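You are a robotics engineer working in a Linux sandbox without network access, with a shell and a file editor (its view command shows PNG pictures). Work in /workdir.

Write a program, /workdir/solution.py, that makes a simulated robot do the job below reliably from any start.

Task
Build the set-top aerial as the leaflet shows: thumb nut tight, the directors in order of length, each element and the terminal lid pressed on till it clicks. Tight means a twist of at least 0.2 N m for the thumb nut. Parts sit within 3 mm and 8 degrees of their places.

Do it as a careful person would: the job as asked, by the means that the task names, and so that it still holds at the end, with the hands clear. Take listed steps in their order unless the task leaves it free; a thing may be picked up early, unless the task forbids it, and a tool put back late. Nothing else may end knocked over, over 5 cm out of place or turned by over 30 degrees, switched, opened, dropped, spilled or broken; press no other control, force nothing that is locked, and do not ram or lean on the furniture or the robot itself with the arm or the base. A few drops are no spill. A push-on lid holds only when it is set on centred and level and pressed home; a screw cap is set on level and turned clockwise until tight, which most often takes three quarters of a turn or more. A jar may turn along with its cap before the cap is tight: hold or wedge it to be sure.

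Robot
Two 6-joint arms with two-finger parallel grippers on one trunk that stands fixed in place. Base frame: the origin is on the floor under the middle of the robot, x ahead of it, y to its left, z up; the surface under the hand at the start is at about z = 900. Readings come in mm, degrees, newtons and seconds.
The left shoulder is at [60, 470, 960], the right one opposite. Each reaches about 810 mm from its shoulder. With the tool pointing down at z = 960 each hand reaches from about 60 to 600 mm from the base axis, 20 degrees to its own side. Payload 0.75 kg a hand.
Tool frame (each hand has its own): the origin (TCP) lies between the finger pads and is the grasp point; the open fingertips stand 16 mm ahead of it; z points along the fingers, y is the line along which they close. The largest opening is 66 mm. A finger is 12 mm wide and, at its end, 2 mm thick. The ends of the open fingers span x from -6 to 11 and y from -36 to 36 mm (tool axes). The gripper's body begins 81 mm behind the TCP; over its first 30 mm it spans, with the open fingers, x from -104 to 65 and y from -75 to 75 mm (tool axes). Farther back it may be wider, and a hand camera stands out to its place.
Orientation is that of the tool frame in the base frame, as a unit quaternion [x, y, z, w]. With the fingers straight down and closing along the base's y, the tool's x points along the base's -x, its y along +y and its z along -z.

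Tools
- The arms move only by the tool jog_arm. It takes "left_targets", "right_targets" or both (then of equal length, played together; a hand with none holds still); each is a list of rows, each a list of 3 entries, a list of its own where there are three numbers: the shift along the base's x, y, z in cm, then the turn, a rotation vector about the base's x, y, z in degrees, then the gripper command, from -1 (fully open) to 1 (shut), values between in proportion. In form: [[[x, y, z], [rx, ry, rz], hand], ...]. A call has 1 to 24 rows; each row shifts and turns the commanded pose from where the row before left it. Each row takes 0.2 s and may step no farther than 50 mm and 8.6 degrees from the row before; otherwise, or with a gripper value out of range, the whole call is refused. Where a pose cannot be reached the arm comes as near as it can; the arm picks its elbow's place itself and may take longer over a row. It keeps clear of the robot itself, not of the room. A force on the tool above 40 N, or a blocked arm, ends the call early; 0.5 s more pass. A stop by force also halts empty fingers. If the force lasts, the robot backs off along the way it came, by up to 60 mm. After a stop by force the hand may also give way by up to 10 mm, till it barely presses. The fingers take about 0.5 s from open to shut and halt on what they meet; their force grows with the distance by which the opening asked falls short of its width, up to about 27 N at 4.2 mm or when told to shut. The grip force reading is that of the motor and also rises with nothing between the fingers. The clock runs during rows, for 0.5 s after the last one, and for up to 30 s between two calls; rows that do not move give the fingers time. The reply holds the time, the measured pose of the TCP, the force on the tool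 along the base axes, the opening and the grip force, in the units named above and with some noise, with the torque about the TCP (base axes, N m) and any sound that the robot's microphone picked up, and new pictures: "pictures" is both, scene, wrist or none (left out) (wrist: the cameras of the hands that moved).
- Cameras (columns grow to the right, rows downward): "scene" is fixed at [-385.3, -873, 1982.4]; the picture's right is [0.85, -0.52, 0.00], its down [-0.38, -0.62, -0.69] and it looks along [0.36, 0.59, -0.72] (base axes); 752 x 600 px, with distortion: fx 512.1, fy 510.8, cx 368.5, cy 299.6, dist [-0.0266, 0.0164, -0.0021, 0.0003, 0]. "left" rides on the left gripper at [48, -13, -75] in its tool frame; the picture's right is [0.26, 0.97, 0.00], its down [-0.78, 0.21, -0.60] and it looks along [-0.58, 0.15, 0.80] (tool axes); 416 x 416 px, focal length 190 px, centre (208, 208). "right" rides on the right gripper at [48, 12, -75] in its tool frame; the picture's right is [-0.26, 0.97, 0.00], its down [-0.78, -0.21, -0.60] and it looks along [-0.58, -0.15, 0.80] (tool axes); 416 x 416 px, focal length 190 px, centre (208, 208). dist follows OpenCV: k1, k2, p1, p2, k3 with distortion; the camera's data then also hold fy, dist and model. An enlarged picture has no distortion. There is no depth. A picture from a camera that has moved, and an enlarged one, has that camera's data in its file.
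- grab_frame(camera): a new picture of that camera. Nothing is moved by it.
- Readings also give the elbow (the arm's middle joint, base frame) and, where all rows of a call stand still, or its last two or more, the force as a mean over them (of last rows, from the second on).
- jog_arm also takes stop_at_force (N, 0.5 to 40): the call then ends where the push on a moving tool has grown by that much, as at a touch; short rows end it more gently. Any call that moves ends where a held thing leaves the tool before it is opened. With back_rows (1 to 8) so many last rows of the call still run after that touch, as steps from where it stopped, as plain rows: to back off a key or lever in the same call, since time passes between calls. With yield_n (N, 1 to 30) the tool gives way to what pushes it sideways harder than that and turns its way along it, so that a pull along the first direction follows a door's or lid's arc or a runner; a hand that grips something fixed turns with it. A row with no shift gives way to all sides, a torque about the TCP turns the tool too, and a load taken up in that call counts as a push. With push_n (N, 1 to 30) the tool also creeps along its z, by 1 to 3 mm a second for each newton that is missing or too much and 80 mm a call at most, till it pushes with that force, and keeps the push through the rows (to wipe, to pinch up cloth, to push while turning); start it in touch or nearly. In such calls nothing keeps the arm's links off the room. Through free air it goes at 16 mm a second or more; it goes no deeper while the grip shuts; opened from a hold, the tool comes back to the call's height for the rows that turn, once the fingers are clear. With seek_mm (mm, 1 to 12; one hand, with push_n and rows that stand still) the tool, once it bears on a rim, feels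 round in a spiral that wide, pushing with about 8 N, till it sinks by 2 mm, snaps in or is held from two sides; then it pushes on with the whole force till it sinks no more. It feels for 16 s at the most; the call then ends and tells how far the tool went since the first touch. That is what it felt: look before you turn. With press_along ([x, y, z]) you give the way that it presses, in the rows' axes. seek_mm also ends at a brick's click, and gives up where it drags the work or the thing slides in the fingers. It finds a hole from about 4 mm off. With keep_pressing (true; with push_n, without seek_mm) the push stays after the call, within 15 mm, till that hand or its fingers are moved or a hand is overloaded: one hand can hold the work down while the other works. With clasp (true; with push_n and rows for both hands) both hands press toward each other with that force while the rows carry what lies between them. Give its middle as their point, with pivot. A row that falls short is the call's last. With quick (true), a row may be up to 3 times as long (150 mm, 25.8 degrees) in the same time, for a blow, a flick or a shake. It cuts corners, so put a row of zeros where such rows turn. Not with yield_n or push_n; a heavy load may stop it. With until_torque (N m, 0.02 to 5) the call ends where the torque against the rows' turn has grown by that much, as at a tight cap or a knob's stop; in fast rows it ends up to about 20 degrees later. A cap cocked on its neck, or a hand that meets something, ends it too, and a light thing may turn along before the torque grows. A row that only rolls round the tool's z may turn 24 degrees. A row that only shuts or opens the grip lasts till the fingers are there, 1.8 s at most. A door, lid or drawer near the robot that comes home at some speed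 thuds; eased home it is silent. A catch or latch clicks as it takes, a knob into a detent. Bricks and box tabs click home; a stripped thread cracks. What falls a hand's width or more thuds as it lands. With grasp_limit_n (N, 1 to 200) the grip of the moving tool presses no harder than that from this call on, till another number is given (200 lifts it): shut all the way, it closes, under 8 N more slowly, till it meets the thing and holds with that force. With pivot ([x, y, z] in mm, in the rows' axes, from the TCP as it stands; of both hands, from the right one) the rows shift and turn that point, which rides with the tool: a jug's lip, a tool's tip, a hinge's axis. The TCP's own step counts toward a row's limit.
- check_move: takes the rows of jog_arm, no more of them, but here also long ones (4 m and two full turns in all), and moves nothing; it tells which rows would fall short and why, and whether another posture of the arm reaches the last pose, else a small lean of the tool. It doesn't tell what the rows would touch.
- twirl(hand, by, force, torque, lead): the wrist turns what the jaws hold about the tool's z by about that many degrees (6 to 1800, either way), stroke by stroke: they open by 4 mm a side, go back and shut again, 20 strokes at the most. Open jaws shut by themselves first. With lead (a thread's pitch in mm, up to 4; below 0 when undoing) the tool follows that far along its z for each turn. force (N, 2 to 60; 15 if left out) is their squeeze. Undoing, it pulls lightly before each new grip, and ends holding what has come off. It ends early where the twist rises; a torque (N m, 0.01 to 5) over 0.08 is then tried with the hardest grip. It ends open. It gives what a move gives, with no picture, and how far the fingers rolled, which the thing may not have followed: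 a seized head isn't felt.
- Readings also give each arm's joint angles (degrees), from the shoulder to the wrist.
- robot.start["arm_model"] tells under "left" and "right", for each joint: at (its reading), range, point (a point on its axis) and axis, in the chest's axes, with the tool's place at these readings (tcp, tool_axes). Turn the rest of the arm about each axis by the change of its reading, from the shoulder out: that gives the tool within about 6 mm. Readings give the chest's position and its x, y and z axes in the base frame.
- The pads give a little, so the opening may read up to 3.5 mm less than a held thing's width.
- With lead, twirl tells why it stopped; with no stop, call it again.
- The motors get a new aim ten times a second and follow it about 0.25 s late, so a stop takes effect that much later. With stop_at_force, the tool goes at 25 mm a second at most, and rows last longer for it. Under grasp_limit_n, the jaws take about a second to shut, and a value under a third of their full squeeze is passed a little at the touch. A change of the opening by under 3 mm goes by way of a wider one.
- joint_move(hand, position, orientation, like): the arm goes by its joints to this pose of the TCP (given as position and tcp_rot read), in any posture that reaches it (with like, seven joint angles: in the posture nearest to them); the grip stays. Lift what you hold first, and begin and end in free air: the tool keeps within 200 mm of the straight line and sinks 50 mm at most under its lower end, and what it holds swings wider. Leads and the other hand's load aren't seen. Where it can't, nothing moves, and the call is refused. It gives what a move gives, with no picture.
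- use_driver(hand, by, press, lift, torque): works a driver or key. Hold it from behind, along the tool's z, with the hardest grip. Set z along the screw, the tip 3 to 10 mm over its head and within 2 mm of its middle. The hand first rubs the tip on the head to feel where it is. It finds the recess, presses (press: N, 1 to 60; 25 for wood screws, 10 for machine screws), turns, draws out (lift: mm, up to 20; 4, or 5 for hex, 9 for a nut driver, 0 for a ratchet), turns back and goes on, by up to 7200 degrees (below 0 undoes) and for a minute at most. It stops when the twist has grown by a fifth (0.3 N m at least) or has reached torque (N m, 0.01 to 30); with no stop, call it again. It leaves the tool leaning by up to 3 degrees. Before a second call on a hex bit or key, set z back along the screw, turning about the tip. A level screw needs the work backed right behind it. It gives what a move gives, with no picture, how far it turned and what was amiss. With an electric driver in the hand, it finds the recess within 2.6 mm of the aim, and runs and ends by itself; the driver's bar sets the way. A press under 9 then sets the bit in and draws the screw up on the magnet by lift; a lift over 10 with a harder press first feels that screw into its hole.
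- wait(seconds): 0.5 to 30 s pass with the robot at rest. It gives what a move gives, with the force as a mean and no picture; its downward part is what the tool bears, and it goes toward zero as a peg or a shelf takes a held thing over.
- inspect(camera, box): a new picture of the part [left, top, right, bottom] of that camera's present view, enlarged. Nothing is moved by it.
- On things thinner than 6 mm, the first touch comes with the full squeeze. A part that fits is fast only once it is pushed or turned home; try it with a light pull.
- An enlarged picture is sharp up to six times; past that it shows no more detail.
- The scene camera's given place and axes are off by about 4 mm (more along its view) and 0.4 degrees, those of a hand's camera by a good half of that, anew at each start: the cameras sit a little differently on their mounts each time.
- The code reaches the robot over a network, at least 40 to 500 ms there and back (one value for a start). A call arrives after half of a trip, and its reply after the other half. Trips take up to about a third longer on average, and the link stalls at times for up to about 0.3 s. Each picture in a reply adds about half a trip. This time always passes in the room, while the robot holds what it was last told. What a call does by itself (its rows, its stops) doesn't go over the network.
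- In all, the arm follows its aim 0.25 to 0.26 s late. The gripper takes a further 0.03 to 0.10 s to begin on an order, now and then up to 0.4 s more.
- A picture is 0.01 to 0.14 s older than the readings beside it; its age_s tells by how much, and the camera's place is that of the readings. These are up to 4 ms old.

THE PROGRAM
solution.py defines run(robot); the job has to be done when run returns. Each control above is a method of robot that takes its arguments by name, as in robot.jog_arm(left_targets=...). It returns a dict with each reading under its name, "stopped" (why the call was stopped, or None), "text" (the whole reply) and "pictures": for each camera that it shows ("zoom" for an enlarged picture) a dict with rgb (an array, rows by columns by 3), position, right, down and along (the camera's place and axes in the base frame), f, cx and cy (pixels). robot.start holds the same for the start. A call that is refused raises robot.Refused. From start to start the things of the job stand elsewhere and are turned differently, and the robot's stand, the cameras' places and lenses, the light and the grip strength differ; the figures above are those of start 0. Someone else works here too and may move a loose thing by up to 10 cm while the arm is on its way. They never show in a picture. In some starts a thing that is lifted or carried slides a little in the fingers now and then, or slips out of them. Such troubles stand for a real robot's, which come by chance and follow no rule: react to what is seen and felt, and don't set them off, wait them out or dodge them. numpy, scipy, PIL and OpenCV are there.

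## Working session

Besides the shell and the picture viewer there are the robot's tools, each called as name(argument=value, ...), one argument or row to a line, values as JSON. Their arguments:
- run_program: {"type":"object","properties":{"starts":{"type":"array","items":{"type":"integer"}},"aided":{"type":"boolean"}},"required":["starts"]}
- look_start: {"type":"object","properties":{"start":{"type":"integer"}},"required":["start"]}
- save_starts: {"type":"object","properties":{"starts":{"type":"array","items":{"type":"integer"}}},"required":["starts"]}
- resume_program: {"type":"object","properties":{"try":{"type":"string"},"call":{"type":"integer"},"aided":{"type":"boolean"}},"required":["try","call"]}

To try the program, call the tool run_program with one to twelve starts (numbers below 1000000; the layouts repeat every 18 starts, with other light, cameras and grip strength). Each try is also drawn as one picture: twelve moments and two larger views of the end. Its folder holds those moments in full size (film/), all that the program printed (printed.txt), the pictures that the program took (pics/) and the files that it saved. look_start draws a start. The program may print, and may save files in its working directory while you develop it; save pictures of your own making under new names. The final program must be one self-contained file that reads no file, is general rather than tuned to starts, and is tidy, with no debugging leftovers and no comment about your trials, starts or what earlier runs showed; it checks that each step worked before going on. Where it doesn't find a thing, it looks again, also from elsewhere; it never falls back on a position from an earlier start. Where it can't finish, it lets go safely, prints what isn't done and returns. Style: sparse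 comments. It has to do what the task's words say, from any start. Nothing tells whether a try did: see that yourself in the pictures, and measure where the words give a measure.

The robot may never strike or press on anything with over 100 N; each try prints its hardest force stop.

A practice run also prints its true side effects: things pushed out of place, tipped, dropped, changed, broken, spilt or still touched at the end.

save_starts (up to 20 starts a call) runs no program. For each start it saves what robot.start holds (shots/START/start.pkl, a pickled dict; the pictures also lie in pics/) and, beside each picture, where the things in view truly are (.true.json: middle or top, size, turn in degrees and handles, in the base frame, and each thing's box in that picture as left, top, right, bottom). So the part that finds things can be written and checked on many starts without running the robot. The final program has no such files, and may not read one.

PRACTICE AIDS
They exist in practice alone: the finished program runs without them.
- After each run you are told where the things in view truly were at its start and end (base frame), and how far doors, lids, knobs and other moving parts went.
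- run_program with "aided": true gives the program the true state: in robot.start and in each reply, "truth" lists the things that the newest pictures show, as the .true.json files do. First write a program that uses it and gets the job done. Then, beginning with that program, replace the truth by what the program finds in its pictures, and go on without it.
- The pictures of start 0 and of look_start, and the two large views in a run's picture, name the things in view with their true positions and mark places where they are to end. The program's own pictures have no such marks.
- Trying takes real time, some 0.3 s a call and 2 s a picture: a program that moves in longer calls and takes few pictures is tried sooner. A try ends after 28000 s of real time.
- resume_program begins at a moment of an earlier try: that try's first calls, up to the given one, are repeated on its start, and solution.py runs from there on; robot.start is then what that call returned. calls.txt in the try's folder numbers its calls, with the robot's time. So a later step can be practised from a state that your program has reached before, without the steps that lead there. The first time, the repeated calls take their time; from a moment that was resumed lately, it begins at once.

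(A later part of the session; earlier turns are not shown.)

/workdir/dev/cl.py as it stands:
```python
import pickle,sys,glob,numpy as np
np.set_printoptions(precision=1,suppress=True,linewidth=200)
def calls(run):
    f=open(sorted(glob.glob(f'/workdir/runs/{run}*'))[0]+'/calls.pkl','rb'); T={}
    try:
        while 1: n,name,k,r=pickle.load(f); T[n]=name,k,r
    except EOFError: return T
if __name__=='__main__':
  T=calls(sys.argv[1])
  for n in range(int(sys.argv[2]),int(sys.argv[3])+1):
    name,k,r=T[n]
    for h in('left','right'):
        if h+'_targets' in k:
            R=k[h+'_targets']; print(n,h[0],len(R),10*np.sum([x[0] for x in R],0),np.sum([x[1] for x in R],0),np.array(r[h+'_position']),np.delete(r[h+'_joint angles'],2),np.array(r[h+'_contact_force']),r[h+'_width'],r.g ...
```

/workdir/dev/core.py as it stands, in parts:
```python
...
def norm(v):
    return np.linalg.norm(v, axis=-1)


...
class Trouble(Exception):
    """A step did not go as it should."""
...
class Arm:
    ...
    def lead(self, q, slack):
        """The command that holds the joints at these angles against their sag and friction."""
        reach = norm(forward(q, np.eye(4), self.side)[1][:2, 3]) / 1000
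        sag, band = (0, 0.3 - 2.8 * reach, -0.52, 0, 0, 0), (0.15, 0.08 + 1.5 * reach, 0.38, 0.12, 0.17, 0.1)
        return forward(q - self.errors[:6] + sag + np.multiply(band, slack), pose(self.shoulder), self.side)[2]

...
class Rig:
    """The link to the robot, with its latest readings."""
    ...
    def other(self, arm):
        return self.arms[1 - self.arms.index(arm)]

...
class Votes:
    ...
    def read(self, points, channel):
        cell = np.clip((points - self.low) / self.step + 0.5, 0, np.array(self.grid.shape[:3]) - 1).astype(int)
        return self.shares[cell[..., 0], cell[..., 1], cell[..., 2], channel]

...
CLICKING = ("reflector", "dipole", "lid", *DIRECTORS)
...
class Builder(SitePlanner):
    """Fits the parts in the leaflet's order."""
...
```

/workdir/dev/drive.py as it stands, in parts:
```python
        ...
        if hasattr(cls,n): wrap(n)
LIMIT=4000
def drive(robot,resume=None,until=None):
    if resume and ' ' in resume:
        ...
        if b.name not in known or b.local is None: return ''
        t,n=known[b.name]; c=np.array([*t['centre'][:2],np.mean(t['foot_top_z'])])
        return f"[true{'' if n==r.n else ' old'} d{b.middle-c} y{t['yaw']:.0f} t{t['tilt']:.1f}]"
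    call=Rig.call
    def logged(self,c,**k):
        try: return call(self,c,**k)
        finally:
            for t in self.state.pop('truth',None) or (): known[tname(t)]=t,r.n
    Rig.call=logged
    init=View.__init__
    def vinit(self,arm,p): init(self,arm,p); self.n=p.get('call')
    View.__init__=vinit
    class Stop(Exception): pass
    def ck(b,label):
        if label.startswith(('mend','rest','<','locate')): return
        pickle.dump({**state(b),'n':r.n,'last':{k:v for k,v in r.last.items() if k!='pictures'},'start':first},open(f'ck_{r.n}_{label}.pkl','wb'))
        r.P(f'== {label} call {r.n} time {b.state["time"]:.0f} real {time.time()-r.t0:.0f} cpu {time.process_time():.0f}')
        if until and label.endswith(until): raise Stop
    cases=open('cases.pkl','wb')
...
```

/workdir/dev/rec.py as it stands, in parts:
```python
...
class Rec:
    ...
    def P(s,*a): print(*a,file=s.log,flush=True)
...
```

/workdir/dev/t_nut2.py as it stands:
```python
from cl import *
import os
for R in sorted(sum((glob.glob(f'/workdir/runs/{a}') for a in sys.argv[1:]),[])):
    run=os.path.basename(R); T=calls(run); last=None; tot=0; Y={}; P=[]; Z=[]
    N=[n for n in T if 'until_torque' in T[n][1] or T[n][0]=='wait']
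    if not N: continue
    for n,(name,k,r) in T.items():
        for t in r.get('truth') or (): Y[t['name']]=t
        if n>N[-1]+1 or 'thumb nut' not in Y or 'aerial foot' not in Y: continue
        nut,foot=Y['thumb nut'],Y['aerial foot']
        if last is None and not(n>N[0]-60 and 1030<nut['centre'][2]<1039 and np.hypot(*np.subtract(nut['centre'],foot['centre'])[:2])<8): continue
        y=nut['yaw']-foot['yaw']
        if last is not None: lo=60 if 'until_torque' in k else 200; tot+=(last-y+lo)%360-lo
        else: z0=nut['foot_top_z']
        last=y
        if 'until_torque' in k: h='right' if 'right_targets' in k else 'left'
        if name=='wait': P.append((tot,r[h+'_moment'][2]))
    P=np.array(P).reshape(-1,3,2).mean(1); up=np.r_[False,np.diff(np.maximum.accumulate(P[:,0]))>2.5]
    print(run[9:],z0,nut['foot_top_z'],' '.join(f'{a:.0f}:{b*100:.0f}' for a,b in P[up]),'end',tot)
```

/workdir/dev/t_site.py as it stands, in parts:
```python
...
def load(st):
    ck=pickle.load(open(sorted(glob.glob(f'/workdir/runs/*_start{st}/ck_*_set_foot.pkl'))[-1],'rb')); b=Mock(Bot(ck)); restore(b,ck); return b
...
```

```bash
cd /workdir && grep -l "slipped out" runs/0{2,3}*/log.txt | while read f; do echo $f; grep -B4 -m1 "slipped out" $f | cut -c1-170; done | tail -80
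```

```text
runs/022_start0/log.txt
<  feel mast [v149] ->  (378.1 -294.2 944.1 y-9 t2.2) s0.42 [true d[ 0.4 -1.2 10. ] y171 t2.0] 
> insert mast
>  carry mast <(2, 4, 4)>
#150 jog_  R [449.0 -209.2 1078.9] F[9.9 4.6 4.1] w0.2/20.7  stopped in row 20 (right hand): the held thing left the tool; the commanded pose is now th 
!  carry mast <(2, 4, 4)> :: the mast slipped out of the fingers
runs/026_start0/log.txt
< fetch dipole <(2, 356)> -> 8  
> insert dipole
>  carry dipole <(2, 4, 4)>
#624 jog_  R [468.1 -544.3 995.6] F[3.5 -1.5 2.3] w0.1/19.4  stopped in row 7 (right hand): the held thing left the tool; the commanded pose is now the 
!  carry dipole <(2, 4, 4)> :: the dipole slipped out of the fingers
runs/026_start12/log.txt
#582 jog_  L [267.4 376.5 1191.1] F[3.7 -1.3 3.2] w20.5/0.1   
<    rest left ->   
#583 jog_  R [403.8 -143.8 1131.2] F[1.2 3.2 3.2] w16.9/33.6   
#584 jog_  R [384.9 -169.2 1046.0] F[1.2 1.5 1.4] w4.8/33.1   
!   carry red <(2, 4, 4)> :: the red slipped out of the fingers
runs/026_start4/log.txt
< fetch nut <(2, 228)> -> 84  
> insert nut
>  carry nut <(12, 4, 4)>
#534 jog_  R [456.7 -216.3 1007.5] F[1.7 1.1 0.9] w0.1/18.9  stopped in row 8 (right hand): the held thing left the tool; the commanded pose is now the 
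!  carry nut <(12, 4, 4)> :: the nut slipped out of the fingers
runs/026_start7/log.txt
#633 jog_  R [334.6 -251.5 1101.6] F[-1.8 -3.7 -5.0] w10.7/32.8   
>   carry reflector <(2, 4, 4)>
#634 jog_  R [325.5 -255.6 1196.2] F[5.8 1.3 1.8] w10.7/33.4   
#635 jog_  R [326.4 -250.4 1110.0] F[2.7 0.0 24.7] w2.8/33.2   
!   carry reflector <(2, 4, 4)> :: the reflector slipped out of the fingers
runs/029_start131/log.txt
#81 jog_  L [320.9 149.8 919.1] F[1.0 -0.8 2.9] w21.3/0.1   
#82 jog_  L [322.2 150.5 918.3] F[2.4 -1.4 5.6] w4.8/21.7   
<      grip left white (11.0 36.8 7.0 y90 t90.0) 5 ->  (334.1 123.8 907.9 y113 t90.2) s0.53 [true d[-6.3  5.2 -1.1] y116 t90.0] 
#83 jog_  L [321.7 150.9 945.7] F[0.8 0.0 -4.1] w0.0/16.6   
!     fetch white <(2, 376)> :: the white slipped out of the fingers
runs/030_start136/log.txt
< fetch dipole <(2, 356)> -> 9  
> insert dipole
>  carry dipole <(2, 4, 4)>
#441 jog_  R [412.2 -539.7 974.8] F[2.7 -0.6 0.6] w0.0/21.9  stopped in row 1 (right hand): the held thing left the tool; the commanded pose is now the 
!  carry dipole <(2, 4, 4)> :: the dipole slipped out of the fingers
runs/030_start145/log.txt
#55 jog_  R [408.2 -336.1 920.3] F[2.0 0.4 3.0] w35.9/0.0   
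#56 jog_  R [408.2 -336.7 919.5] F[-2.4 -0.5 2.7] w19.2/28.8   
<      grip right mast (0.0 9.8 73.9 y90 t105.0) 19.60 ->  (419.3 -413.2 906.7 y-169 t86.7) s0.66 [true d[-2.6 -1.4 -0.6] y-168 t87.0] 
#57 jog_  R [409.7 -337.0 968.8] F[0.3 0.9 0.8] w0.1/22.1  stopped in row 7 (right hand): the held thing left the tool; the commanded pose is now the 
!     fetch mast <(2, 142)> :: the mast slipped out of the fingers
runs/030_start146/log.txt
#328 jog_  R [311.0 -302.7 924.2] F[2.9 -1.6 20.4] w40.1/0.0   
#329 jog_  R [309.5 -299.1 924.5] F[0.3 0.7 16.7] w23.1/19.6   
<  grip right nut (1.5 -5.7 19.8 y105 t165.0) 24.80 ->  (305.0 -302.5 901.0 y65 t10.9) s0.78 [true d[ 1.5 -1.5 -0.1] y103 t11.0] 
#330 jog_  R [302.6 -299.8 947.4] F[0.8 0.8 -4.1] w0.1/16.0   
! fetch nut <(2, 228)> :: the nut slipped out of the fingers
```

```bash
cd /workdir/dev && python - <<'E'
s=open('drive.py').read()
s=s.replace('''    Rig.call=logged
''','''    Rig.call=logged
    if DROPTEST: until=drop_test(r,first,logged) or until
''')
s=s.replace('LIMIT=4000\n','''LIMIT=4300
DROPTEST=os.path.exists('/workdir/tmp/droptest')
def drop_test(r,first,logged):
    """practice only: the fingers open once in mid-carry, to try the recovery"""
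    if norm(np.subtract(pickle.load(open('/workdir/shots/1800/start.pkl','rb'))['left_position'],first['left_position']))<.5: return
    rng=np.random.default_rng(int(abs(first['left_position'][0])*7+abs(first['right_position'][1])*1000))
    todo=[*rng.choice(['mast','boom','nut','reflector','dipole','lid'],3,replace=False),'red','orange','yellow']; r.P('DROPS',todo)
    def call(self,c,**k):
        for a in self.arms:
            rows=k.get(a.name+'_targets')
            if rows and a.held and a.held.name in todo and not self.other(a).held and sum(norm(np.array(x[0])) for x in rows)>6 and len(rows)>5:
                todo.remove(a.held.name); i=int(rng.uniform()**1.5*(len(rows)-3)); r.P('DROP',a.held.name,i,len(rows)); print('drop',a.held.name,end='; ')
                held,a.held=a.held,None; g=1-2*min(a.width+8,66)/66
                logged(self,c,**{a.name+'_targets':rows[:i]+[[x[0],x[1],g] for x in rows[i:i+2]]+[[[0,0,0],[0,0,0],g]]}); a.held=held
                a.command=a.lead(a.q,a.slack)
                logged(self,c,**{a.name+'_targets':[[[0,0,0],[0,0,0],1]]*2}); raise Trouble('drop test: still holds something')
        return logged(self,c,**k)
    Rig.call=call
    persist=Builder.persist
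    def skipping(self,step,*a,**k):
        try: return persist(self,step,*a,**k)
        except Trouble as e:
            if step.__name__!='fit_part' or a[0].name not in CLICKING or a[0].holder: raise
            r.P('GAVE UP',a[0].name,e); print('GAVE UP',a[0].name,end='; ')
            gone.extend([a[0].name]+['lid']*(a[0].name=='dipole'))
    gone=[]; rem=Builder.remaining; Builder.remaining=lambda self:[n for n in rem(self) if n not in gone]
    Builder.persist=skipping
    return 'fit_part_green'
''')
open('drive.py','w').write(s)
E
cd /workdir; time dev/mocks 138 2>&1 | tail -5; touch tmp/droptest; dev/use -
```

```text
138 ok calls 404 pics 149 time 1233 cpu 90 mem 182 (406.2 -123.3 900.3 y84 t0.0) again::0 **:2 hand_over:boo,red,ora,blu move_aside:whi
real	1m31.355s
user	1m29.562s
sys	0m0.619s
```

run_program(
  starts=[1800,200,201,202,204,205,206,209,211,212,213,215],
  aided=true,
)

```text
start 1800: the program ran to its end; ended at 1912 s after 943 calls; force stops 0; side effects: none; picture: runs/034_start1800/film.png
truly, at the start (base frame, mm): aerial foot middle [491.0, -126.0, 923.0], turned -93.0 degrees; mast middle [380.0, -294.0, 963.0], turned 172.0 degrees; boom middle [275.0, -155.0, 907.0], turned -90.0 degrees; thumb nut middle [404.0, -381.0, 907.0], turned 74.0 degrees; reflector middle [405.0, -600.0, 954.0], turned -90.0 degrees; dipole middle [482.0, -547.0, 923.0], turned -95.0 degrees; director middle [425.0, 161.0, 926.0], turned -86.0 degrees; director middle [417.0, 269.0, 926.0], turned -86.0 degrees; director middle [484.0, 90.0, 919.0], turned -85.0 degrees; director middle [422.0, 197.0, 926.0], turned -86.0 degrees; director middle [281.0, 69.0, 926.0], turned 3.0 degrees; director middle [420.0, 233.0,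 926.0], turned -86.0 degrees; director middle [243.0, 50.0, 911.0], turned -177.0 degrees; terminal lid middle [397.0, -667.0, 908.0], turned 173.0 degrees; director board middle [425.0, 161.0, 912.0], turned -86.0 degrees; fittings board middle [405.0, -520.0, 915.0], turned -90.0 degrees
truly, at the end (base frame, mm): aerial foot middle [399.0, -105.0, 923.0], turned -119.0 degrees; mast middle [399.0, -105.0, 975.0], turned -117.0 degrees; boom middle [421.0, -61.0, 1015.0], turned 63.0 degrees; thumb nut middle [399.0, -105.0, 1030.0], turned -112.0 degrees; reflector middle [325.0, -248.0, 1054.0], turned -116.0 degrees; dipole middle [353.0, -193.0, 1030.0], turned 63.0 degrees; director middle [379.0, -143.0, 1026.0], turned 63.0 degrees; director middle [417.0, -68.0, 1026.0], turned 63.0 degrees; director middle [438.0, -29.0, 1025.0], turned -117.0 degrees; director middle [458.0, 10.0, 1025.0], turned 63.0 degrees; director middle [478.0, 49.0, 1025.0], turned -117.0 degrees; director middle [498.0, 88.0, 1025.0], turned -116.0 degrees; director middle [518.0, 126.0, 1025.0], turned -117.0 degrees; terminal lid middle [353.0, -193.0, 1047.0], turned -117.0 degrees; fittings board middle [404.0, -520.0, 915.0], turned -90.0 degrees; director board middle [424.0, 162.0, 912.0], turned -86.0 degrees
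2 prints: the nut does not get tight. | The aerial is built.
calls 943 real 2481 cpu 260 mem 314

start 200: the program ran to its end; ended at 1504 s after 608 calls; force stops 0; side effects: ae nut on the floor; picture: runs/034_start200/film.png
truly, at the start (base frame, mm): aerial foot middle [532.0, 41.0, 923.0], turned -103.0 degrees; mast middle [517.0, -136.0, 963.0], turned 33.0 degrees; boom middle [285.0, 43.0, 907.0], turned -89.0 degrees; thumb nut middle [306.0, -306.0, 909.0], turned 94.0 degrees; reflector middle [455.0, -400.0, 954.0], turned -90.0 degrees; dipole middle [455.0, -340.0, 930.0], turned -90.0 degrees; director middle [350.0, 44.0, 911.0], turned 161.0 degrees; director middle [405.0, 537.0, 911.0], turned -156.0 degrees; director middle [468.0, 284.0, 926.0], turned -86.0 degrees; director middle [461.0, 392.0, 926.0], turned -86.0 degrees; director middle [471.0, 248.0, 926.0], turned -86.0 degrees; director middle [459.0, 427.0, 926.0], turned -86.0 degrees; director middle [349.0, 233.0, 911.0], turned 175.0 degrees; terminal lid middle [316.0, -232.0, 916.0], turned 176.0 degrees; director board middle [464.0, 356.0, 912.0], turned -86.0 degrees; fittings board middle [455.0, -320.0, 915.0], turned -90.0 degrees
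truly, at the end (base frame, mm): aerial foot middle [373.0, -82.0, 923.0], turned -87.0 degrees; mast middle [373.0, -81.0, 975.0], turned 93.0 degrees; boom middle [370.0, -31.0, 1012.0], turned 93.0 degrees; thumb nut middle [273.0, 4.0, 7.0], turned 138.0 degrees; reflector middle [455.0, -400.0, 954.0], turned -90.0 degrees; dipole middle [455.0, -340.0, 930.0], turned -90.0 degrees; director middle [467.0, 179.0, 911.0], turned 116.0 degrees; director middle [405.0, 537.0, 911.0], turned -156.0 degrees; director middle [468.0, 284.0, 926.0], turned -86.0 degrees; director middle [461.0, 392.0, 926.0], turned -86.0 degrees; director middle [471.0, 248.0, 926.0], turned -86.0 degrees; director middle [459.0, 427.0, 926.0], turned -86.0 degrees; director middle [349.0, 233.0, 911.0], turned 175.0 degrees; terminal lid middle [331.0, -456.0, 908.0], turned 175.0 degrees; lid middle [490.0, -555.0, 1110.0], turned -90.0 degrees; enamel mug middle [370.0, -555.0, 940.0], turned -180.0 degrees
drop red; drop mast; drop nut; 6 prints: the mast slipped out of the fingers. | the boom does not go onto its seat. | the nut slipped out of the fingers. | Stopped: the nut is nowhere to be seen. Not done: nut, reflector, dipole, lid, red, orange, yellow, green, blue, purple, white, tightening the nut.
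calls 608 real 2290 cpu 324 mem 314

start 201: the program ran to its end; ended at 2161 s after 935 calls; force stops 0; side effects: none; picture: runs/034_start201/film.png
truly, at the start (base frame, mm): aerial foot middle [511.0, -100.0, 923.0], turned -93.0 degrees; mast middle [445.0, -434.0, 971.0], turned 30.0 degrees; boom middle [319.0, -75.0, 907.0], turned -90.0 degrees; thumb nut middle [417.0, -335.0, 907.0], turned -131.0 degrees; reflector middle [431.0, -555.0, 954.0], turned -90.0 degrees; dipole middle [431.0, -495.0, 930.0], turned -90.0 degrees; director middle [489.0, 241.0, 926.0], turned -85.0 degrees; director middle [326.0, 213.0, 911.0], turned 170.0 degrees; director middle [495.0, 169.0, 926.0], turned -85.0 degrees; director middle [485.0, 277.0, 926.0], turned -85.0 degrees; director middle [445.0, 418.0, 911.0], turned -77.0 degrees; director middle [482.0, 313.0, 926.0], turned -85.0 degrees; director middle [372.0, 5.0, 912.0], turned -25.0 degrees; terminal lid middle [521.0, -290.0, 908.0], turned 96.0 degrees; kettle lid middle [378.0, -855.0, 1037.0], turned 180.0 degrees; lid middle [490.0, -705.0, 1110.0], turned -90.0 degrees
truly, at the end (base frame, mm): aerial foot middle [428.0, -143.0, 923.0], turned -106.0 degrees; mast middle [428.0, -144.0, 975.0], turned 74.0 degrees; boom middle [441.0, -97.0, 1017.0], turned 75.0 degrees; thumb nut middle [428.0, -145.0, 1031.0], turned -148.0 degrees; reflector middle [385.0, -300.0, 1050.0], turned 74.0 degrees; dipole middle [401.0, -240.0, 1027.0], turned 74.0 degrees; director middle [416.0, -186.0, 1025.0], turned 74.0 degrees; director middle [350.0, 19.0, 912.0], turned -14.0 degrees; director middle [450.0, -62.0, 1028.0], turned -105.0 degrees; director middle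 [485.0, 277.0, 926.0], turned -85.0 degrees; director middle [445.0, 418.0, 911.0], turned -77.0 degrees; director middle [482.0, 313.0, 926.0], turned -85.0 degrees; director middle [356.0, 314.0, 911.0], turned -62.0 degrees; terminal lid middle [401.0, -240.0, 1045.0], turned -105.0 degrees; director board middle [489.0, 242.0, 912.0], turned -85.0 degrees; cross-head screwdriver middle [776.0, 180.0, 913.0], turned 16.0 degrees
drop lid; drop boom; drop nut; drop red; drop orange; GAVE UP orange; drop yellow; 12 prints: the red slipped out of the fingers. | the orange slipped out of the fingers. | no grasp serves for the orange. | the yellow slipped out of the fingers.
calls 935 real 2608 cpu 345 mem 317

start 202: the program ran to its end; ended at 1999 s after 983 calls; force stops 0; side effects: none; picture: runs/034_start202/film.png
truly, at the start (base frame, mm): aerial foot middle [455.0, -133.0, 923.0], turned 176.0 degrees; mast middle [461.0, -329.0, 963.0], turned -87.0 degrees; boom middle [274.0, -101.0, 907.0], turned -90.0 degrees; thumb nut middle [474.0, -272.0, 907.0], turned -20.0 degrees; reflector middle [405.0, -550.0, 954.0], turned -90.0 degrees; dipole middle [383.0, -466.0, 924.0], turned 89.0 degrees; director middle [420.0, 220.0, 926.0], turned -90.0 degrees; director middle [420.0, 328.0, 926.0], turned -90.0 degrees; director middle [420.0, 148.0, 926.0], turned -90.0 degrees; director middle [277.0, 206.0, 911.0], turned -14.0 degrees; director middle [458.0, 104.0, 919.0], turned -98.0 degrees; director middle [402.0, 424.0, 911.0], turned 66.0 degrees; director middle [307.0, 31.0, 911.0], turned -55.0 degrees; terminal lid middle [408.0, -399.0, 916.0], turned 180.0 degrees; director board middle [420.0, 220.0, 912.0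], turned -90.0 degrees; fittings board middle [405.0, -470.0, 915.0], turned -90.0 degrees
truly, at the end (base frame, mm): aerial foot middle [400.0, -119.0, 923.0], turned -111.0 degrees; mast middle [400.0, -120.0, 975.0], turned 69.0 degrees; boom middle [417.0, -74.0, 1017.0], turned 69.0 degrees; thumb nut middle [399.0, -121.0, 1031.0], turned -82.0 degrees; reflector middle [342.0, -271.0, 1050.0], turned -111.0 degrees; dipole middle [364.0, -213.0, 1027.0], turned -111.0 degrees; director middle [384.0, -160.0, 1025.0], turned 69.0 degrees; director middle [326.0, 22.0, 909.0], turned -106.0 degrees; director middle [420.0, 147.0, 926.0], turned -90.0 degrees; director middle [277.0, 206.0, 911.0], turned -14.0 degrees; director middle [459.0, 101.0, 919.0], turned -101.0 degrees; director middle [402.0, 424.0, 911.0], turned 66.0 degrees; director middle [520.0, 369.0, 911.0], turned -171.0 degrees; terminal lid middle [364.0, -213.0, 1045.0], turned -110.0 degrees; fittings board middle [405.0, -470.0, 915.0], turned -90.0 degrees; director board middle [420.0, 219.0, 912.0], turned -90.0 degrees
drop mast; drop boom; drop lid; drop red; drop orange; 14 prints: the red slipped out of the fingers. | the orange slipped out of the fingers. | the fingers missed the orange. | Stopped: the fingers missed the orange. Not done: orange, yellow, green, blue, purple, white.
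calls 983 real 2604 cpu 362 mem 316

start 204: the program ran to its end; ended at 2125 s after 927 calls; force stops 0; side effects: none; picture: runs/034_start204/film.png
truly, at the start (base frame, mm): aerial foot middle [489.0, 177.0, 923.0], turned -84.0 degrees; mast middle [398.0, -209.0, 971.0], turned -24.0 degrees; boom middle [275.0, 145.0, 907.0], turned -90.0 degrees; thumb nut middle [487.0, -364.0, 907.0], turned -13.0 degrees; reflector middle [405.0, -300.0, 954.0], turned -90.0 degrees; dipole middle [307.0, -65.0, 916.0], turned -30.0 degrees; director middle [427.0, 477.0, 926.0], turned -86.0 degrees; director middle [375.0, 617.0, 911.0], turned -67.0 degrees; director middle [255.0, 283.0, 911.0], turned -3.0 degrees; director middle [425.0, 513.0, 926.0], turned -86.0 degrees; director middle [339.0, 292.0, 911.0], turned -162.0 degrees; director middle [422.0, 549.0, 926.0], turned -86.0 degrees; director middle [338.0, 412.0, 919.0], turned -81.0 degrees; terminal lid middle [475.0, -47.0, 908.0], turned 63.0 degrees; lid middle [440.0, -455.0, 1110.0], turned -90.0 degrees; kettle lid middle [328.0, -605.0, 1037.0], turned 180.0 degrees
truly, at the end (base frame, mm): aerial foot middle [365.0, 86.0, 923.0], turned -96.0 degrees; mast middle [365.0, 85.0, 975.0], turned 84.0 degrees; boom middle [370.0, 133.0, 1017.0], turned 84.0 degrees; thumb nut middle [364.0, 84.0, 1031.0], turned -9.0 degrees; reflector middle [346.0, -76.0, 1050.0], turned 83.0 degrees; dipole middle [353.0, -14.0, 1028.0], turned 84.0 degrees; director middle [359.0, 42.0, 1025.0], turned -97.0 degrees; director middle [369.0, 125.0, 1027.0], turned 83.0 degrees; director middle [374.0, 169.0, 1028.0], turned 83.0 degrees; director middle [424.0, 513.0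, 926.0], turned -86.0 degrees; director middle [490.0, 386.0, 919.0], turned 116.0 degrees; director middle [422.0, 549.0, 926.0], turned -86.0 degrees; director middle [338.0, 412.0, 919.0], turned -81.0 degrees; terminal lid middle [353.0, -14.0, 1045.0], turned 84.0 degrees; fittings board middle [406.0, -219.0, 915.0], turned -90.0 degrees; director board middle [427.0, 477.0, 912.0], turned -86.0 degrees
drop boom; drop nut; drop reflector; drop red; drop orange; drop yellow; 8 prints: the right hand is held up. | the red slipped out of the fingers. | the orange slipped out of the fingers. | the yellow slipped out of the fingers.
calls 927 real 2637 cpu 304 mem 317

start 205: the program ran to its end; ended at 988 s after 413 calls; force stops 0; side effects: none; picture: runs/034_start205/film.png
truly, at the start (base frame, mm): aerial foot middle [487.0, -80.0, 923.0], turned 89.0 degrees; mast middle [387.0, -614.0, 963.0], turned 172.0 degrees; boom middle [275.0, -105.0, 907.0], turned -90.0 degrees; thumb nut middle [447.0, -262.0, 907.0], turned 73.0 degrees; reflector middle [405.0, -550.0, 954.0], turned -90.0 degrees; dipole middle [336.0, -208.0, 915.0], turned -2.0 degrees; director middle [420.0, 220.0, 926.0], turned -90.0 degrees; director middle [420.0, 328.0, 926.0], turned -90.0 degrees; director middle [297.0, 171.0, 911.0], turned -5.0 degrees; director middle [376.0, 414.0, 911.0], turned -95.0 degrees; director middle [489.0, 136.0, 920.0], turned 98.0 degrees; director middle [420.0, 292.0, 926.0], turned -90.0 degrees; director middle [297.0, 30.0, 911.0], turned 95.0 degrees; terminal lid middle [405.0, -320.0, 908.0], turned -114.0 degrees; director board middle [420.0, 220.0, 912.0], turned -90.0 degrees; flat screwdriver middle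 [677.0, 287.0, 912.0], turned 32.0 degrees
truly, at the end (base frame, mm): aerial foot middle [375.0, -93.0, 923.0], turned 75.0 degrees; mast middle [375.0, -92.0, 975.0], turned -105.0 degrees; boom middle [388.0, -43.0, 1012.0], turned 75.0 degrees; thumb nut middle [756.0, -85.0, 912.0], turned 94.0 degrees; reflector middle [405.0, -550.0, 954.0], turned -90.0 degrees; dipole middle [379.0, -436.0, 923.0], turned -101.0 degrees; director middle [420.0, 220.0, 926.0], turned -90.0 degrees; director middle [420.0, 328.0, 926.0], turned -90.0 degrees; director middle [297.0, 171.0, 911.0], turned -5.0 degrees; director middle [376.0, 414.0, 911.0], turned -95.0 degrees; director middle [523.0, 379.0, 911.0], turned 32.0 degrees; director middle [420.0, 292.0, 926.0], turned -90.0 degrees; director middle [547.0, 229.0, 911.0], turned 143.0 degrees; terminal lid middle [405.0, -320.0, 908.0], turned -114.0 degrees; fittings board middle [405.0, -470.0, 915.0], turned -90.0 degrees; director board middle [420.0, 220.0, 912.0], turned -90.0 degrees
drop nut; 2 prints: the nut slipped out of the fingers. | Stopped: the nut is nowhere to be seen. Not done: nut, reflector, dipole, lid, red, orange, yellow, green, blue, purple, white, tightening the nut.
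calls 413 real 1605 cpu 225 mem 316

start 206: the program ran to its end; ended at 2150 s after 976 calls; force stops 0; side effects: none; picture: runs/034_start206/film.png
truly, at the start (base frame, mm): aerial foot middle [561.0, -184.0, 923.0], turned 95.0 degrees; mast middle [375.0, -510.0, 971.0], turned 114.0 degrees; boom middle [366.0, -134.0, 907.0], turned -91.0 degrees; thumb nut middle [592.0, -361.0, 907.0], turned -84.0 degrees; reflector middle [497.0, -589.0, 954.0], turned -88.0 degrees; dipole middle [405.0, -242.0, 915.0], turned -160.0 degrees; director middle [520.0, 170.0, 926.0], turned -90.0 degrees; director middle [520.0, 278.0, 926.0], turned -90.0 degrees; director middle [520.0, 98.0, 926.0], turned -90.0 degrees; director middle [471.0, 355.0, 911.0], turned 110.0 degrees; director middle [440.0, 52.0, 919.0], turned -98.0 degrees; director middle [520.0, 242.0, 926.0], turned -90.0 degrees; director middle [520.0, 134.0, 926.0], turned -90.0 degrees; terminal lid middle [458.0, -511.0, 916.0], turned -118.0 degrees; enamel mug middle [420.0, -755.0, 940.0], turned -180.0 degrees; kettle lid middle [428.0, -905.0, 1037.0], turned 180.0 degrees
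truly, at the end (base frame, mm): aerial foot middle [455.0, -264.0, 923.0], turned 83.0 degrees; mast middle [455.0, -264.0, 975.0], turned -96.0 degrees; boom middle [459.0, -214.0, 1015.0], turned 85.0 degrees; thumb nut middle [455.0, -264.0, 1030.0], turned 149.0 degrees; reflector middle [496.0, -445.0, 927.0], turned -178.0 degrees; dipole middle [445.0, -362.0, 1029.0], turned -96.0 degrees; director middle [451.0, -306.0, 1026.0], turned 85.0 degrees; director middle [458.0, -222.0, 1026.0], turned -95.0 degrees; director middle [462.0, -178.0, 1026.0], turned 83.0 degrees; director middle [471.0, 355.0, 911.0], turned 110.0 degrees; director middle [388.0, 139.0, 911.0], turned -168.0 degrees; director middle [518.0, 241.0, 928.0], turned -90.0 degrees; director middle [385.0, 296.0, 911.0], turned -143.0 degrees; terminal lid middle [445.0, -362.0, 1047.0], turned -96.0 degrees; director board middle [520.0, 169.0, 912.0], turned -90.0 degrees; fittings board middle [493.0, -509.0, 915.0], turned -88.0 degrees
drop dipole; drop nut; drop reflector; GAVE UP reflector; drop red; drop orange; drop yellow; 14 prints: the red slipped out of the fingers. | the orange slipped out of the fingers. | the yellow slipped out of the fingers. | the fingers missed the yellow.
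calls 976 real 2637 cpu 332 mem 315

start 209: the program ran to its end; ended at 3381 s after 1467 calls; force stops 0; side effects: none; picture: runs/034_start209/film.png
truly, at the start (base frame, mm): aerial foot middle [526.0, 0.0, 923.0], turned 90.0 degrees; mast middle [524.0, -528.0, 963.0], turned 125.0 degrees; boom middle [325.0, -5.0, 907.0], turned -90.0 degrees; thumb nut middle [339.0, -308.0, 909.0], turned -76.0 degrees; reflector middle [495.0, -440.0, 954.0], turned -87.0 degrees; dipole middle [492.0, -380.0, 930.0], turned -87.0 degrees; director middle [334.0, 263.0, 911.0], turned 175.0 degrees; director middle [467.0, 418.0, 926.0], turned -87.0 degrees; director middle [354.0, 62.0, 911.0], turned 141.0 degrees; director middle [471.0, 346.0, 926.0], turned -87.0 degrees; director middle [524.0, 209.0, 920.0], turned -87.0 degrees; director middle [469.0, 382.0, 926.0], turned -87.0 degrees; director middle [474.0, 274.0, 926.0], turned -87.0 degrees; terminal lid middle [442.0, -266.0, 916.0], turned 61.0 degrees; director board middle [473.0, 310.0, 912.0], turned -87.0 degrees; fittings board middle [491.0, -360.0, 915.0], turned -87.0 degrees
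truly, at the end (base frame, mm): aerial foot middle [332.0, -72.0, 923.0], turned 86.0 degrees; mast middle [332.0, -73.0, 975.0], turned -94.0 degrees; boom middle [335.0, -24.0, 1017.0], turned 86.0 degrees; thumb nut middle [331.0, -74.0, 1031.0], turned -28.0 degrees; reflector middle [319.0, -234.0, 1050.0], turned -94.0 degrees; dipole middle [324.0, -172.0, 1028.0], turned 86.0 degrees; director middle [327.0, -115.0, 1031.0], turned -108.0 degrees; director middle [334.0, -32.0, 1027.0], turned 86.0 degrees; director middle [338.0, 12.0, 1028.0], turned 85.0 degrees; director middle [471.0, 346.0, 926.0], turned -87.0 degrees; director middle [524.0, 209.0, 920.0], turned -87.0 degrees; director middle [469.0, 381.0, 926.0], turned -88.0 degrees; director middle [475.0, 274.0, 926.0], turned -87.0 degrees; terminal lid middle [324.0, -172.0, 1045.0], turned -94.0 degrees; director board middle [473.0, 310.0, 912.0], turned -87.0 degrees; fittings board middle [490.0, -360.0, 915.0], turned -88.0 degrees
drop red; drop yellow; drop boom; drop nut; drop lid; GAVE UP red; drop orange; 17 prints: the boom slipped out of the fingers. | the nut slipped out of the fingers. | the lid slipped out of the fingers. | the orange slipped out of the fingers.
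calls 1467 real 3999 cpu 934 mem 316

start 211: the program ran to its end; ended at 2068 s after 967 calls; force stops 0; side effects: none; picture: runs/034_start211/film.png
truly, at the start (base frame, mm): aerial foot middle [468.0, -69.0, 923.0], turned 84.0 degrees; mast middle [362.0, -271.0, 971.0], turned 68.0 degrees; boom middle [242.0, 54.0, 907.0], turned -92.0 degrees; thumb nut middle [263.0, -291.0, 915.0], turned -126.0 degrees; reflector middle [412.0, -422.0, 954.0], turned -82.0 degrees; dipole middle [403.0, -362.0, 930.0], turned -82.0 degrees; director middle [389.0, 520.0, 912.0], turned -173.0 degrees; director middle [315.0, 458.0, 916.0], turned -1.0 degrees; director middle [266.0, 258.0, 912.0], turned -2.0 degrees; director middle [421.0, 130.0, 911.0], turned 66.0 degrees; director middle [299.0, 42.0, 911.0], turned 17.0 degrees; director middle [408.0, 393.0, 926.0], turned -92.0 degrees; director middle [404.0, 285.0, 926.0], turned -92.0 degrees; terminal lid middle [309.0, -162.0, 908.0], turned -162.0 degrees; director board middle [405.0, 321.0, 912.0], turned -92.0 degrees; fittings board middle [401.0, -342.0, 915.0], turned -82.0 degrees
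truly, at the end (base frame, mm): aerial foot middle [336.0, -66.0, 923.0], turned 88.0 degrees; mast middle [336.0, -67.0, 975.0], turned 88.0 degrees; boom middle [338.0, -18.0, 1017.0], turned 87.0 degrees; thumb nut middle [336.0, -68.0, 1031.0], turned -58.0 degrees; reflector middle [327.0, -229.0, 1050.0], turned 89.0 degrees; dipole middle [331.0, -166.0, 1028.0], turned 87.0 degrees; director middle [334.0, -110.0, 1025.0], turned -93.0 degrees; director middle [338.0, -27.0, 1027.0], turned 87.0 degrees; director middle [340.0, 17.0, 1028.0], turned 87.0 degrees; director middle [426.0, 135.0, 911.0], turned 51.0 degrees; director middle [444.0, 230.0, 919.0], turned -69.0 degrees; director middle [408.0, 393.0, 926.0], turned -92.0 degrees; director middle [404.0, 285.0, 926.0], turned -92.0 degrees; terminal lid middle [331.0, -167.0, 1045.0], turned -93.0 degrees; director board middle [405.0, 321.0, 912.0], turned -92.0 degrees; fittings board middle [397.0, -339.0, 915.0], turned -79.0 degrees
drop yellow; drop boom; drop reflector; drop dipole; drop red; drop orange; 7 prints: the fingers missed the reflector. | the dipole slipped out of the fingers. | the red slipped out of the fingers. | the orange slipped out of the fingers.
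calls 967 real 2638 cpu 321 mem 316

start 212: the program ran to its end; ended at 2602 s after 1348 calls; force stops 0; side effects: none; picture: runs/034_start212/film.png
truly, at the start (base frame, mm): aerial foot middle [496.0, -175.0, 923.0], turned -17.0 degrees; mast middle [387.0, -321.0, 963.0], turned -17.0 degrees; boom middle [328.0, -99.0, 907.0], turned -90.0 degrees; thumb nut middle [484.0, -304.0, 907.0], turned -93.0 degrees; reflector middle [455.0, -550.0, 954.0], turned -90.0 degrees; dipole middle [428.0, -506.0, 924.0], turned 89.0 degrees; director middle [310.0, 178.0, 912.0], turned -173.0 degrees; director middle [464.0, 325.0, 926.0], turned -89.0 degrees; director middle [496.0, 203.0, 919.0], turned 89.0 degrees; director middle [465.0, 253.0, 926.0], turned -89.0 degrees; director middle [504.0, 35.0, 911.0], turned 166.0 degrees; director middle [416.0, 385.0, 911.0], turned -92.0 degrees; director middle [439.0, 8.0, 911.0], turned -9.0 degrees; terminal lid middle [452.0, -617.0, 908.0], turned 7.0 degrees; director board middle [465.0, 217.0, 912.0], turned -89.0 degrees; fittings board middle [455.0, -470.0, 915.0], turned -90.0 degrees
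truly, at the end (base frame, mm): aerial foot middle [437.0, -141.0, 923.0], turned -92.0 degrees; mast middle [437.0, -143.0, 975.0], turned 88.0 degrees; boom middle [438.0, -94.0, 1017.0], turned 88.0 degrees; thumb nut middle [437.0, -144.0, 1031.0], turned -172.0 degrees; reflector middle [431.0, -305.0, 1050.0], turned -91.0 degrees; dipole middle [433.0, -242.0, 1028.0], turned -92.0 degrees; director middle [435.0, -186.0, 1025.0], turned 88.0 degrees; director middle [438.0, -102.0, 1027.0], turned 88.0 degrees; director middle [439.0, -58.0, 1028.0], turned -93.0 degrees; director middle [464.0, 254.0, 926.0], turned -89.0 degrees; director middle [594.0, 324.0, 911.0], turned -75.0 degrees; director middle [416.0, 385.0, 911.0], turned -92.0 degrees; director middle [567.0, 396.0, 911.0], turned 130.0 degrees; terminal lid middle [433.0, -243.0, 1045.0], turned 88.0 degrees; director board middle [465.0, 218.0, 912.0], turned -89.0 degrees; cross-head screwdriver middle [776.0, 180.0, 913.0], turned 16.0 degrees
drop red; drop nut; drop mast; drop boom; drop orange; drop yellow; 11 prints: the boom slipped out of the fingers. | the nut does not get tight. | the orange slipped out of the fingers. | the yellow slipped out of the fingers.
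calls 1348 real 3024 cpu 391 mem 315

start 213: the program ran to its end; ended at 1820 s after 858 calls; force stops 0; side effects: none; picture: runs/034_start213/film.png
truly, at the start (base frame, mm): aerial foot middle [445.0, 15.0, 923.0], turned -118.0 degrees; mast middle [252.0, -366.0, 963.0], turned 22.0 degrees; boom middle [275.0, -5.0, 907.0], turned -90.0 degrees; thumb nut middle [232.0, -178.0, 907.0], turned -179.0 degrees; reflector middle [405.0, -450.0, 954.0], turned -90.0 degrees; dipole middle [456.0, -217.0, 915.0], turned -75.0 degrees; director middle [420.0, 320.0, 926.0], turned -90.0 degrees; director middle [420.0, 428.0, 926.0], turned -90.0 degrees; director middle [420.0, 248.0, 926.0], turned -90.0 degrees; director middle [420.0, 356.0, 926.0], turned -90.0 degrees; director middle [257.0, 175.0, 912.0], turned -1.0 degrees; director middle [420.0, 392.0, 926.0], turned -90.0 degrees; director middle [420.0, 284.0, 926.0], turned -90.0 degrees; terminal lid middle [464.0, -373.0, 916.0], turned 25.0 degrees; lid middle [440.0, -605.0, 1110.0], turned -90.0 degrees; water bottle middle [440.0, -605.0, 1006.0], turned -90.0 degrees
truly, at the end (base frame, mm): aerial foot middle [364.0, -117.0, 923.0], turned -80.0 degrees; mast middle [364.0, -118.0, 975.0], turned 100.0 degrees; boom middle [357.0, -70.0, 1017.0], turned 99.0 degrees; thumb nut middle [365.0, -119.0, 1031.0], turned 121.0 degrees; reflector middle [390.0, -278.0, 1050.0], turned 99.0 degrees; dipole middle [380.0, -216.0, 1028.0], turned -82.0 degrees; director middle [371.0, -161.0, 1025.0], turned 98.0 degrees; director middle [358.0, -78.0, 1027.0], turned 98.0 degrees; director middle [352.0, -35.0, 1028.0], turned -82.0 degrees; director middle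 [353.0, 519.0, 912.0], turned 136.0 degrees; director middle [419.0, 284.0, 926.0], turned -90.0 degrees; terminal lid middle [380.0, -217.0, 1045.0], turned 99.0 degrees; director board middle [419.0, 320.0, 912.0], turned -90.0 degrees; fittings board middle [405.0, -370.0, 915.0], turned -90.0 degrees; leaflet middle [702.0, -239.0, 1033.0], turned -91.0 degrees
drop nut; drop reflector; drop lid; drop red; drop orange; drop yellow; 7 prints: the lid slipped out of the fingers. | the red slipped out of the fingers. | the orange slipped out of the fingers. | the yellow slipped out of the fingers.
calls 858 real 2501 cpu 314 mem 320

start 215: the program ran to its end; ended at 2227 s after 1105 calls; force stops 0; side effects: none; picture: runs/034_start215/film.png
truly, at the start (base frame, mm): aerial foot middle [454.0, -45.0, 923.0], turned 14.0 degrees; mast middle [462.0, -554.0, 963.0], turned 146.0 degrees; boom middle [261.0, -58.0, 907.0], turned -87.0 degrees; thumb nut middle [413.0, -216.0, 907.0], turned 162.0 degrees; reflector middle [412.0, -493.0, 954.0], turned -88.0 degrees; dipole middle [363.0, -430.0, 923.0], turned -90.0 degrees; director middle [444.0, 258.0, 926.0], turned -88.0 degrees; director middle [381.0, 409.0, 911.0], turned -107.0 degrees; director middle [447.0, 186.0, 926.0], turned -88.0 degrees; director middle [442.0, 294.0, 926.0], turned -88.0 degrees; director middle [448.0, 150.0, 926.0], turned -88.0 degrees; director middle [441.0, 330.0, 926.0], turned -88.0 degrees; director middle [275.0, 254.0, 911.0], turned -21.0 degrees; terminal lid middle [322.0, -257.0, 908.0], turned 89.0 degrees; director board middle [444.0, 258.0, 912.0], turned -88.0 degrees; fittings board middle [409.0, -413.0, 915.0], turned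 -88.0 degrees
truly, at the end (base frame, mm): aerial foot middle [383.0, -102.0, 923.0], turned 63.0 degrees; mast middle [383.0, -103.0, 975.0], turned -117.0 degrees; boom middle [405.0, -59.0, 1017.0], turned 63.0 degrees; thumb nut middle [383.0, -104.0, 1031.0], turned 111.0 degrees; reflector middle [309.0, -247.0, 1050.0], turned -116.0 degrees; dipole middle [338.0, -192.0, 1028.0], turned 63.0 degrees; director middle [363.0, -142.0, 1025.0], turned -117.0 degrees; director middle [401.0, -67.0, 1027.0], turned -117.0 degrees; director middle [418.0, -32.0, 1036.0], turned 62.0 degrees; director middle [442.0, 292.0, 926.0], turned -88.0 degrees; director middle [449.0, 150.0, 926.0], turned -87.0 degrees; director middle [441.0, 329.0, 926.0], turned -88.0 degrees; director middle [315.0, 100.0, 911.0], turned -70.0 degrees; terminal lid middle [337.0, -192.0, 1045.0], turned -117.0 degrees; fittings board middle [408.0, -414.0, 915.0], turned -88.0 degrees; director board middle [444.0, 257.0, 912.0], turned -88.0 degrees
drop lid; drop boom; drop reflector; drop red; drop orange; drop yellow; GAVE UP yellow; 13 prints: the orange slipped out of the fingers. | the yellow slipped out of the fingers. | the yellow has not clicked. | the yellow is not where it was.
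calls 1105 real 2823 cpu 386 mem 316
```

```bash
cd /workdir; grep -h PRINT runs/034_*/log.txt | sed 's/the [a-z]* slipped/X slipped/' | sort | uniq -c | sort -rn; cd dev; python t_nut2.py '034*' | cut -c1-200; grep -n "tighten\|twist_home" ../runs/034_start1800/log.txt | head -60
```

```text
     57 PRINT Trying again: X slipped out of the fingers.
      9 PRINT Trying again: the fingers missed the red.
      6 PRINT Trying again: the fingers missed the orange.
      6 PRINT Trying again: no grasp serves for the reflector.
      6 PRINT Trying again: no grasp serves for the orange.
      4 PRINT Trying again: the yellow is not where it was.
      4 PRINT Trying again: no free spot for the boom.
      2 PRINT Trying again: the yellow has not clicked.
      2 PRINT Trying again: the reflector is not where it was.
      2 PRINT Trying again: the nut does not get tight.
      2 PRINT Trying again: the fingers missed the reflector.
      2 PRINT Trying again: drop test: still holds something.
      2 PRINT Stopped: the nut is nowhere to be seen. Not done: nut, reflector, dipole, lid, red, orange, yellow, green, blue, purple, white, tightening the nut.
      1 PRINT Trying again: there is no place to build the aerial.
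      1 PRINT Trying again: the right hand is held up.
      1 PRINT Trying again: the red is not where it was.
      1 PRINT Trying again: the nut is not where it was.
      1 PRINT Trying again: the fingers missed the yellow.
      1 PRINT Trying again: the boom does not go onto its seat.
      1 PRINT Trying again: no grasp serves for the red.
      1 PRINT The aerial is built.
      1 PRINT Stopped: the fingers missed the orange. Not done: orange, yellow, green, blue, purple, white.
1800 [1030.0, 1045.0] [1023.0, 1038.0] 2178:25 2183:25 end 2195.0
201 [1029.0, 1044.0] [1023.0, 1038.0] 2176:14 2182:22 2187:27 2196:40 end 2196.0
202 [1030.0, 1045.0] [1023.0, 1038.0] 2177:18 2184:26 2188:32 2192:34 2195:39 end 2194.0
204 [1029.0, 1044.0] [1023.0, 1038.0] 2174:16 2180:25 2186:25 2190:34 2194:38 end 2193.0
206 [1029.0, 1044.0] [1023.0, 1039.0] 2178:20 2184:28 2188:29 2191:35 end 2192.0
209 [1029.0, 1045.0] [1023.0, 1038.0] 2175:15 2181:26 2185:29 2188:29 2194:40 end 2194.0
211 [1029.0, 1045.0] [1023.0, 1038.0] 2193:17 2198:25 2203:30 2211:42 end 2210.0
212 [1029.0, 1044.0] [1023.0, 1038.0] 2176:18 2182:22 2185:25 2191:25 2194:17 end 2202.0
213 [1031.0, 1046.0] [1023.0, 1038.0] 2180:19 2185:29 2188:29 2191:38 end 2190.0
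215 [1029.0, 1044.0] [1023.0, 1038.0] 2177:18 2183:25 2188:31 end 2196.0
378:== tighten call 212 time 461 real 1180 cpu 164
379:>persist tighten
380:> tighten 
466:>  twist_home right 0.04
508:<  twist_home right 0.04 -> False  
520:>  twist_home right 0.04
533:<  twist_home right 0.04 -> False  
543:>  twist_home right 0.04
556:<  twist_home right 0.04 -> False  
564:>  twist_home right 0.04
577:<  twist_home right 0.04 -> False  
585:>  twist_home right 0.04
598:<  twist_home right 0.04 -> False  
609:>  twist_home right 0.04
617:<  twist_home right 0.04 -> False  
625:>  twist_home right 0.04
633:<  twist_home right 0.04 -> False  
641:>  twist_home right 0.04
654:<  twist_home right 0.04 -> False  
665:>  twist_home right 0.04
678:<  twist_home right 0.04 -> False  
682:! tighten  :: the nut does not get tight
687:> tighten 
720:>  twist_home right 0.05
738:<  twist_home right 0.05 -> False  
745:>  twist_home right 0.05
787:<  twist_home right 0.05 -> True  
815:< tighten  ->   9s
816:<persist tighten ->   15s
```

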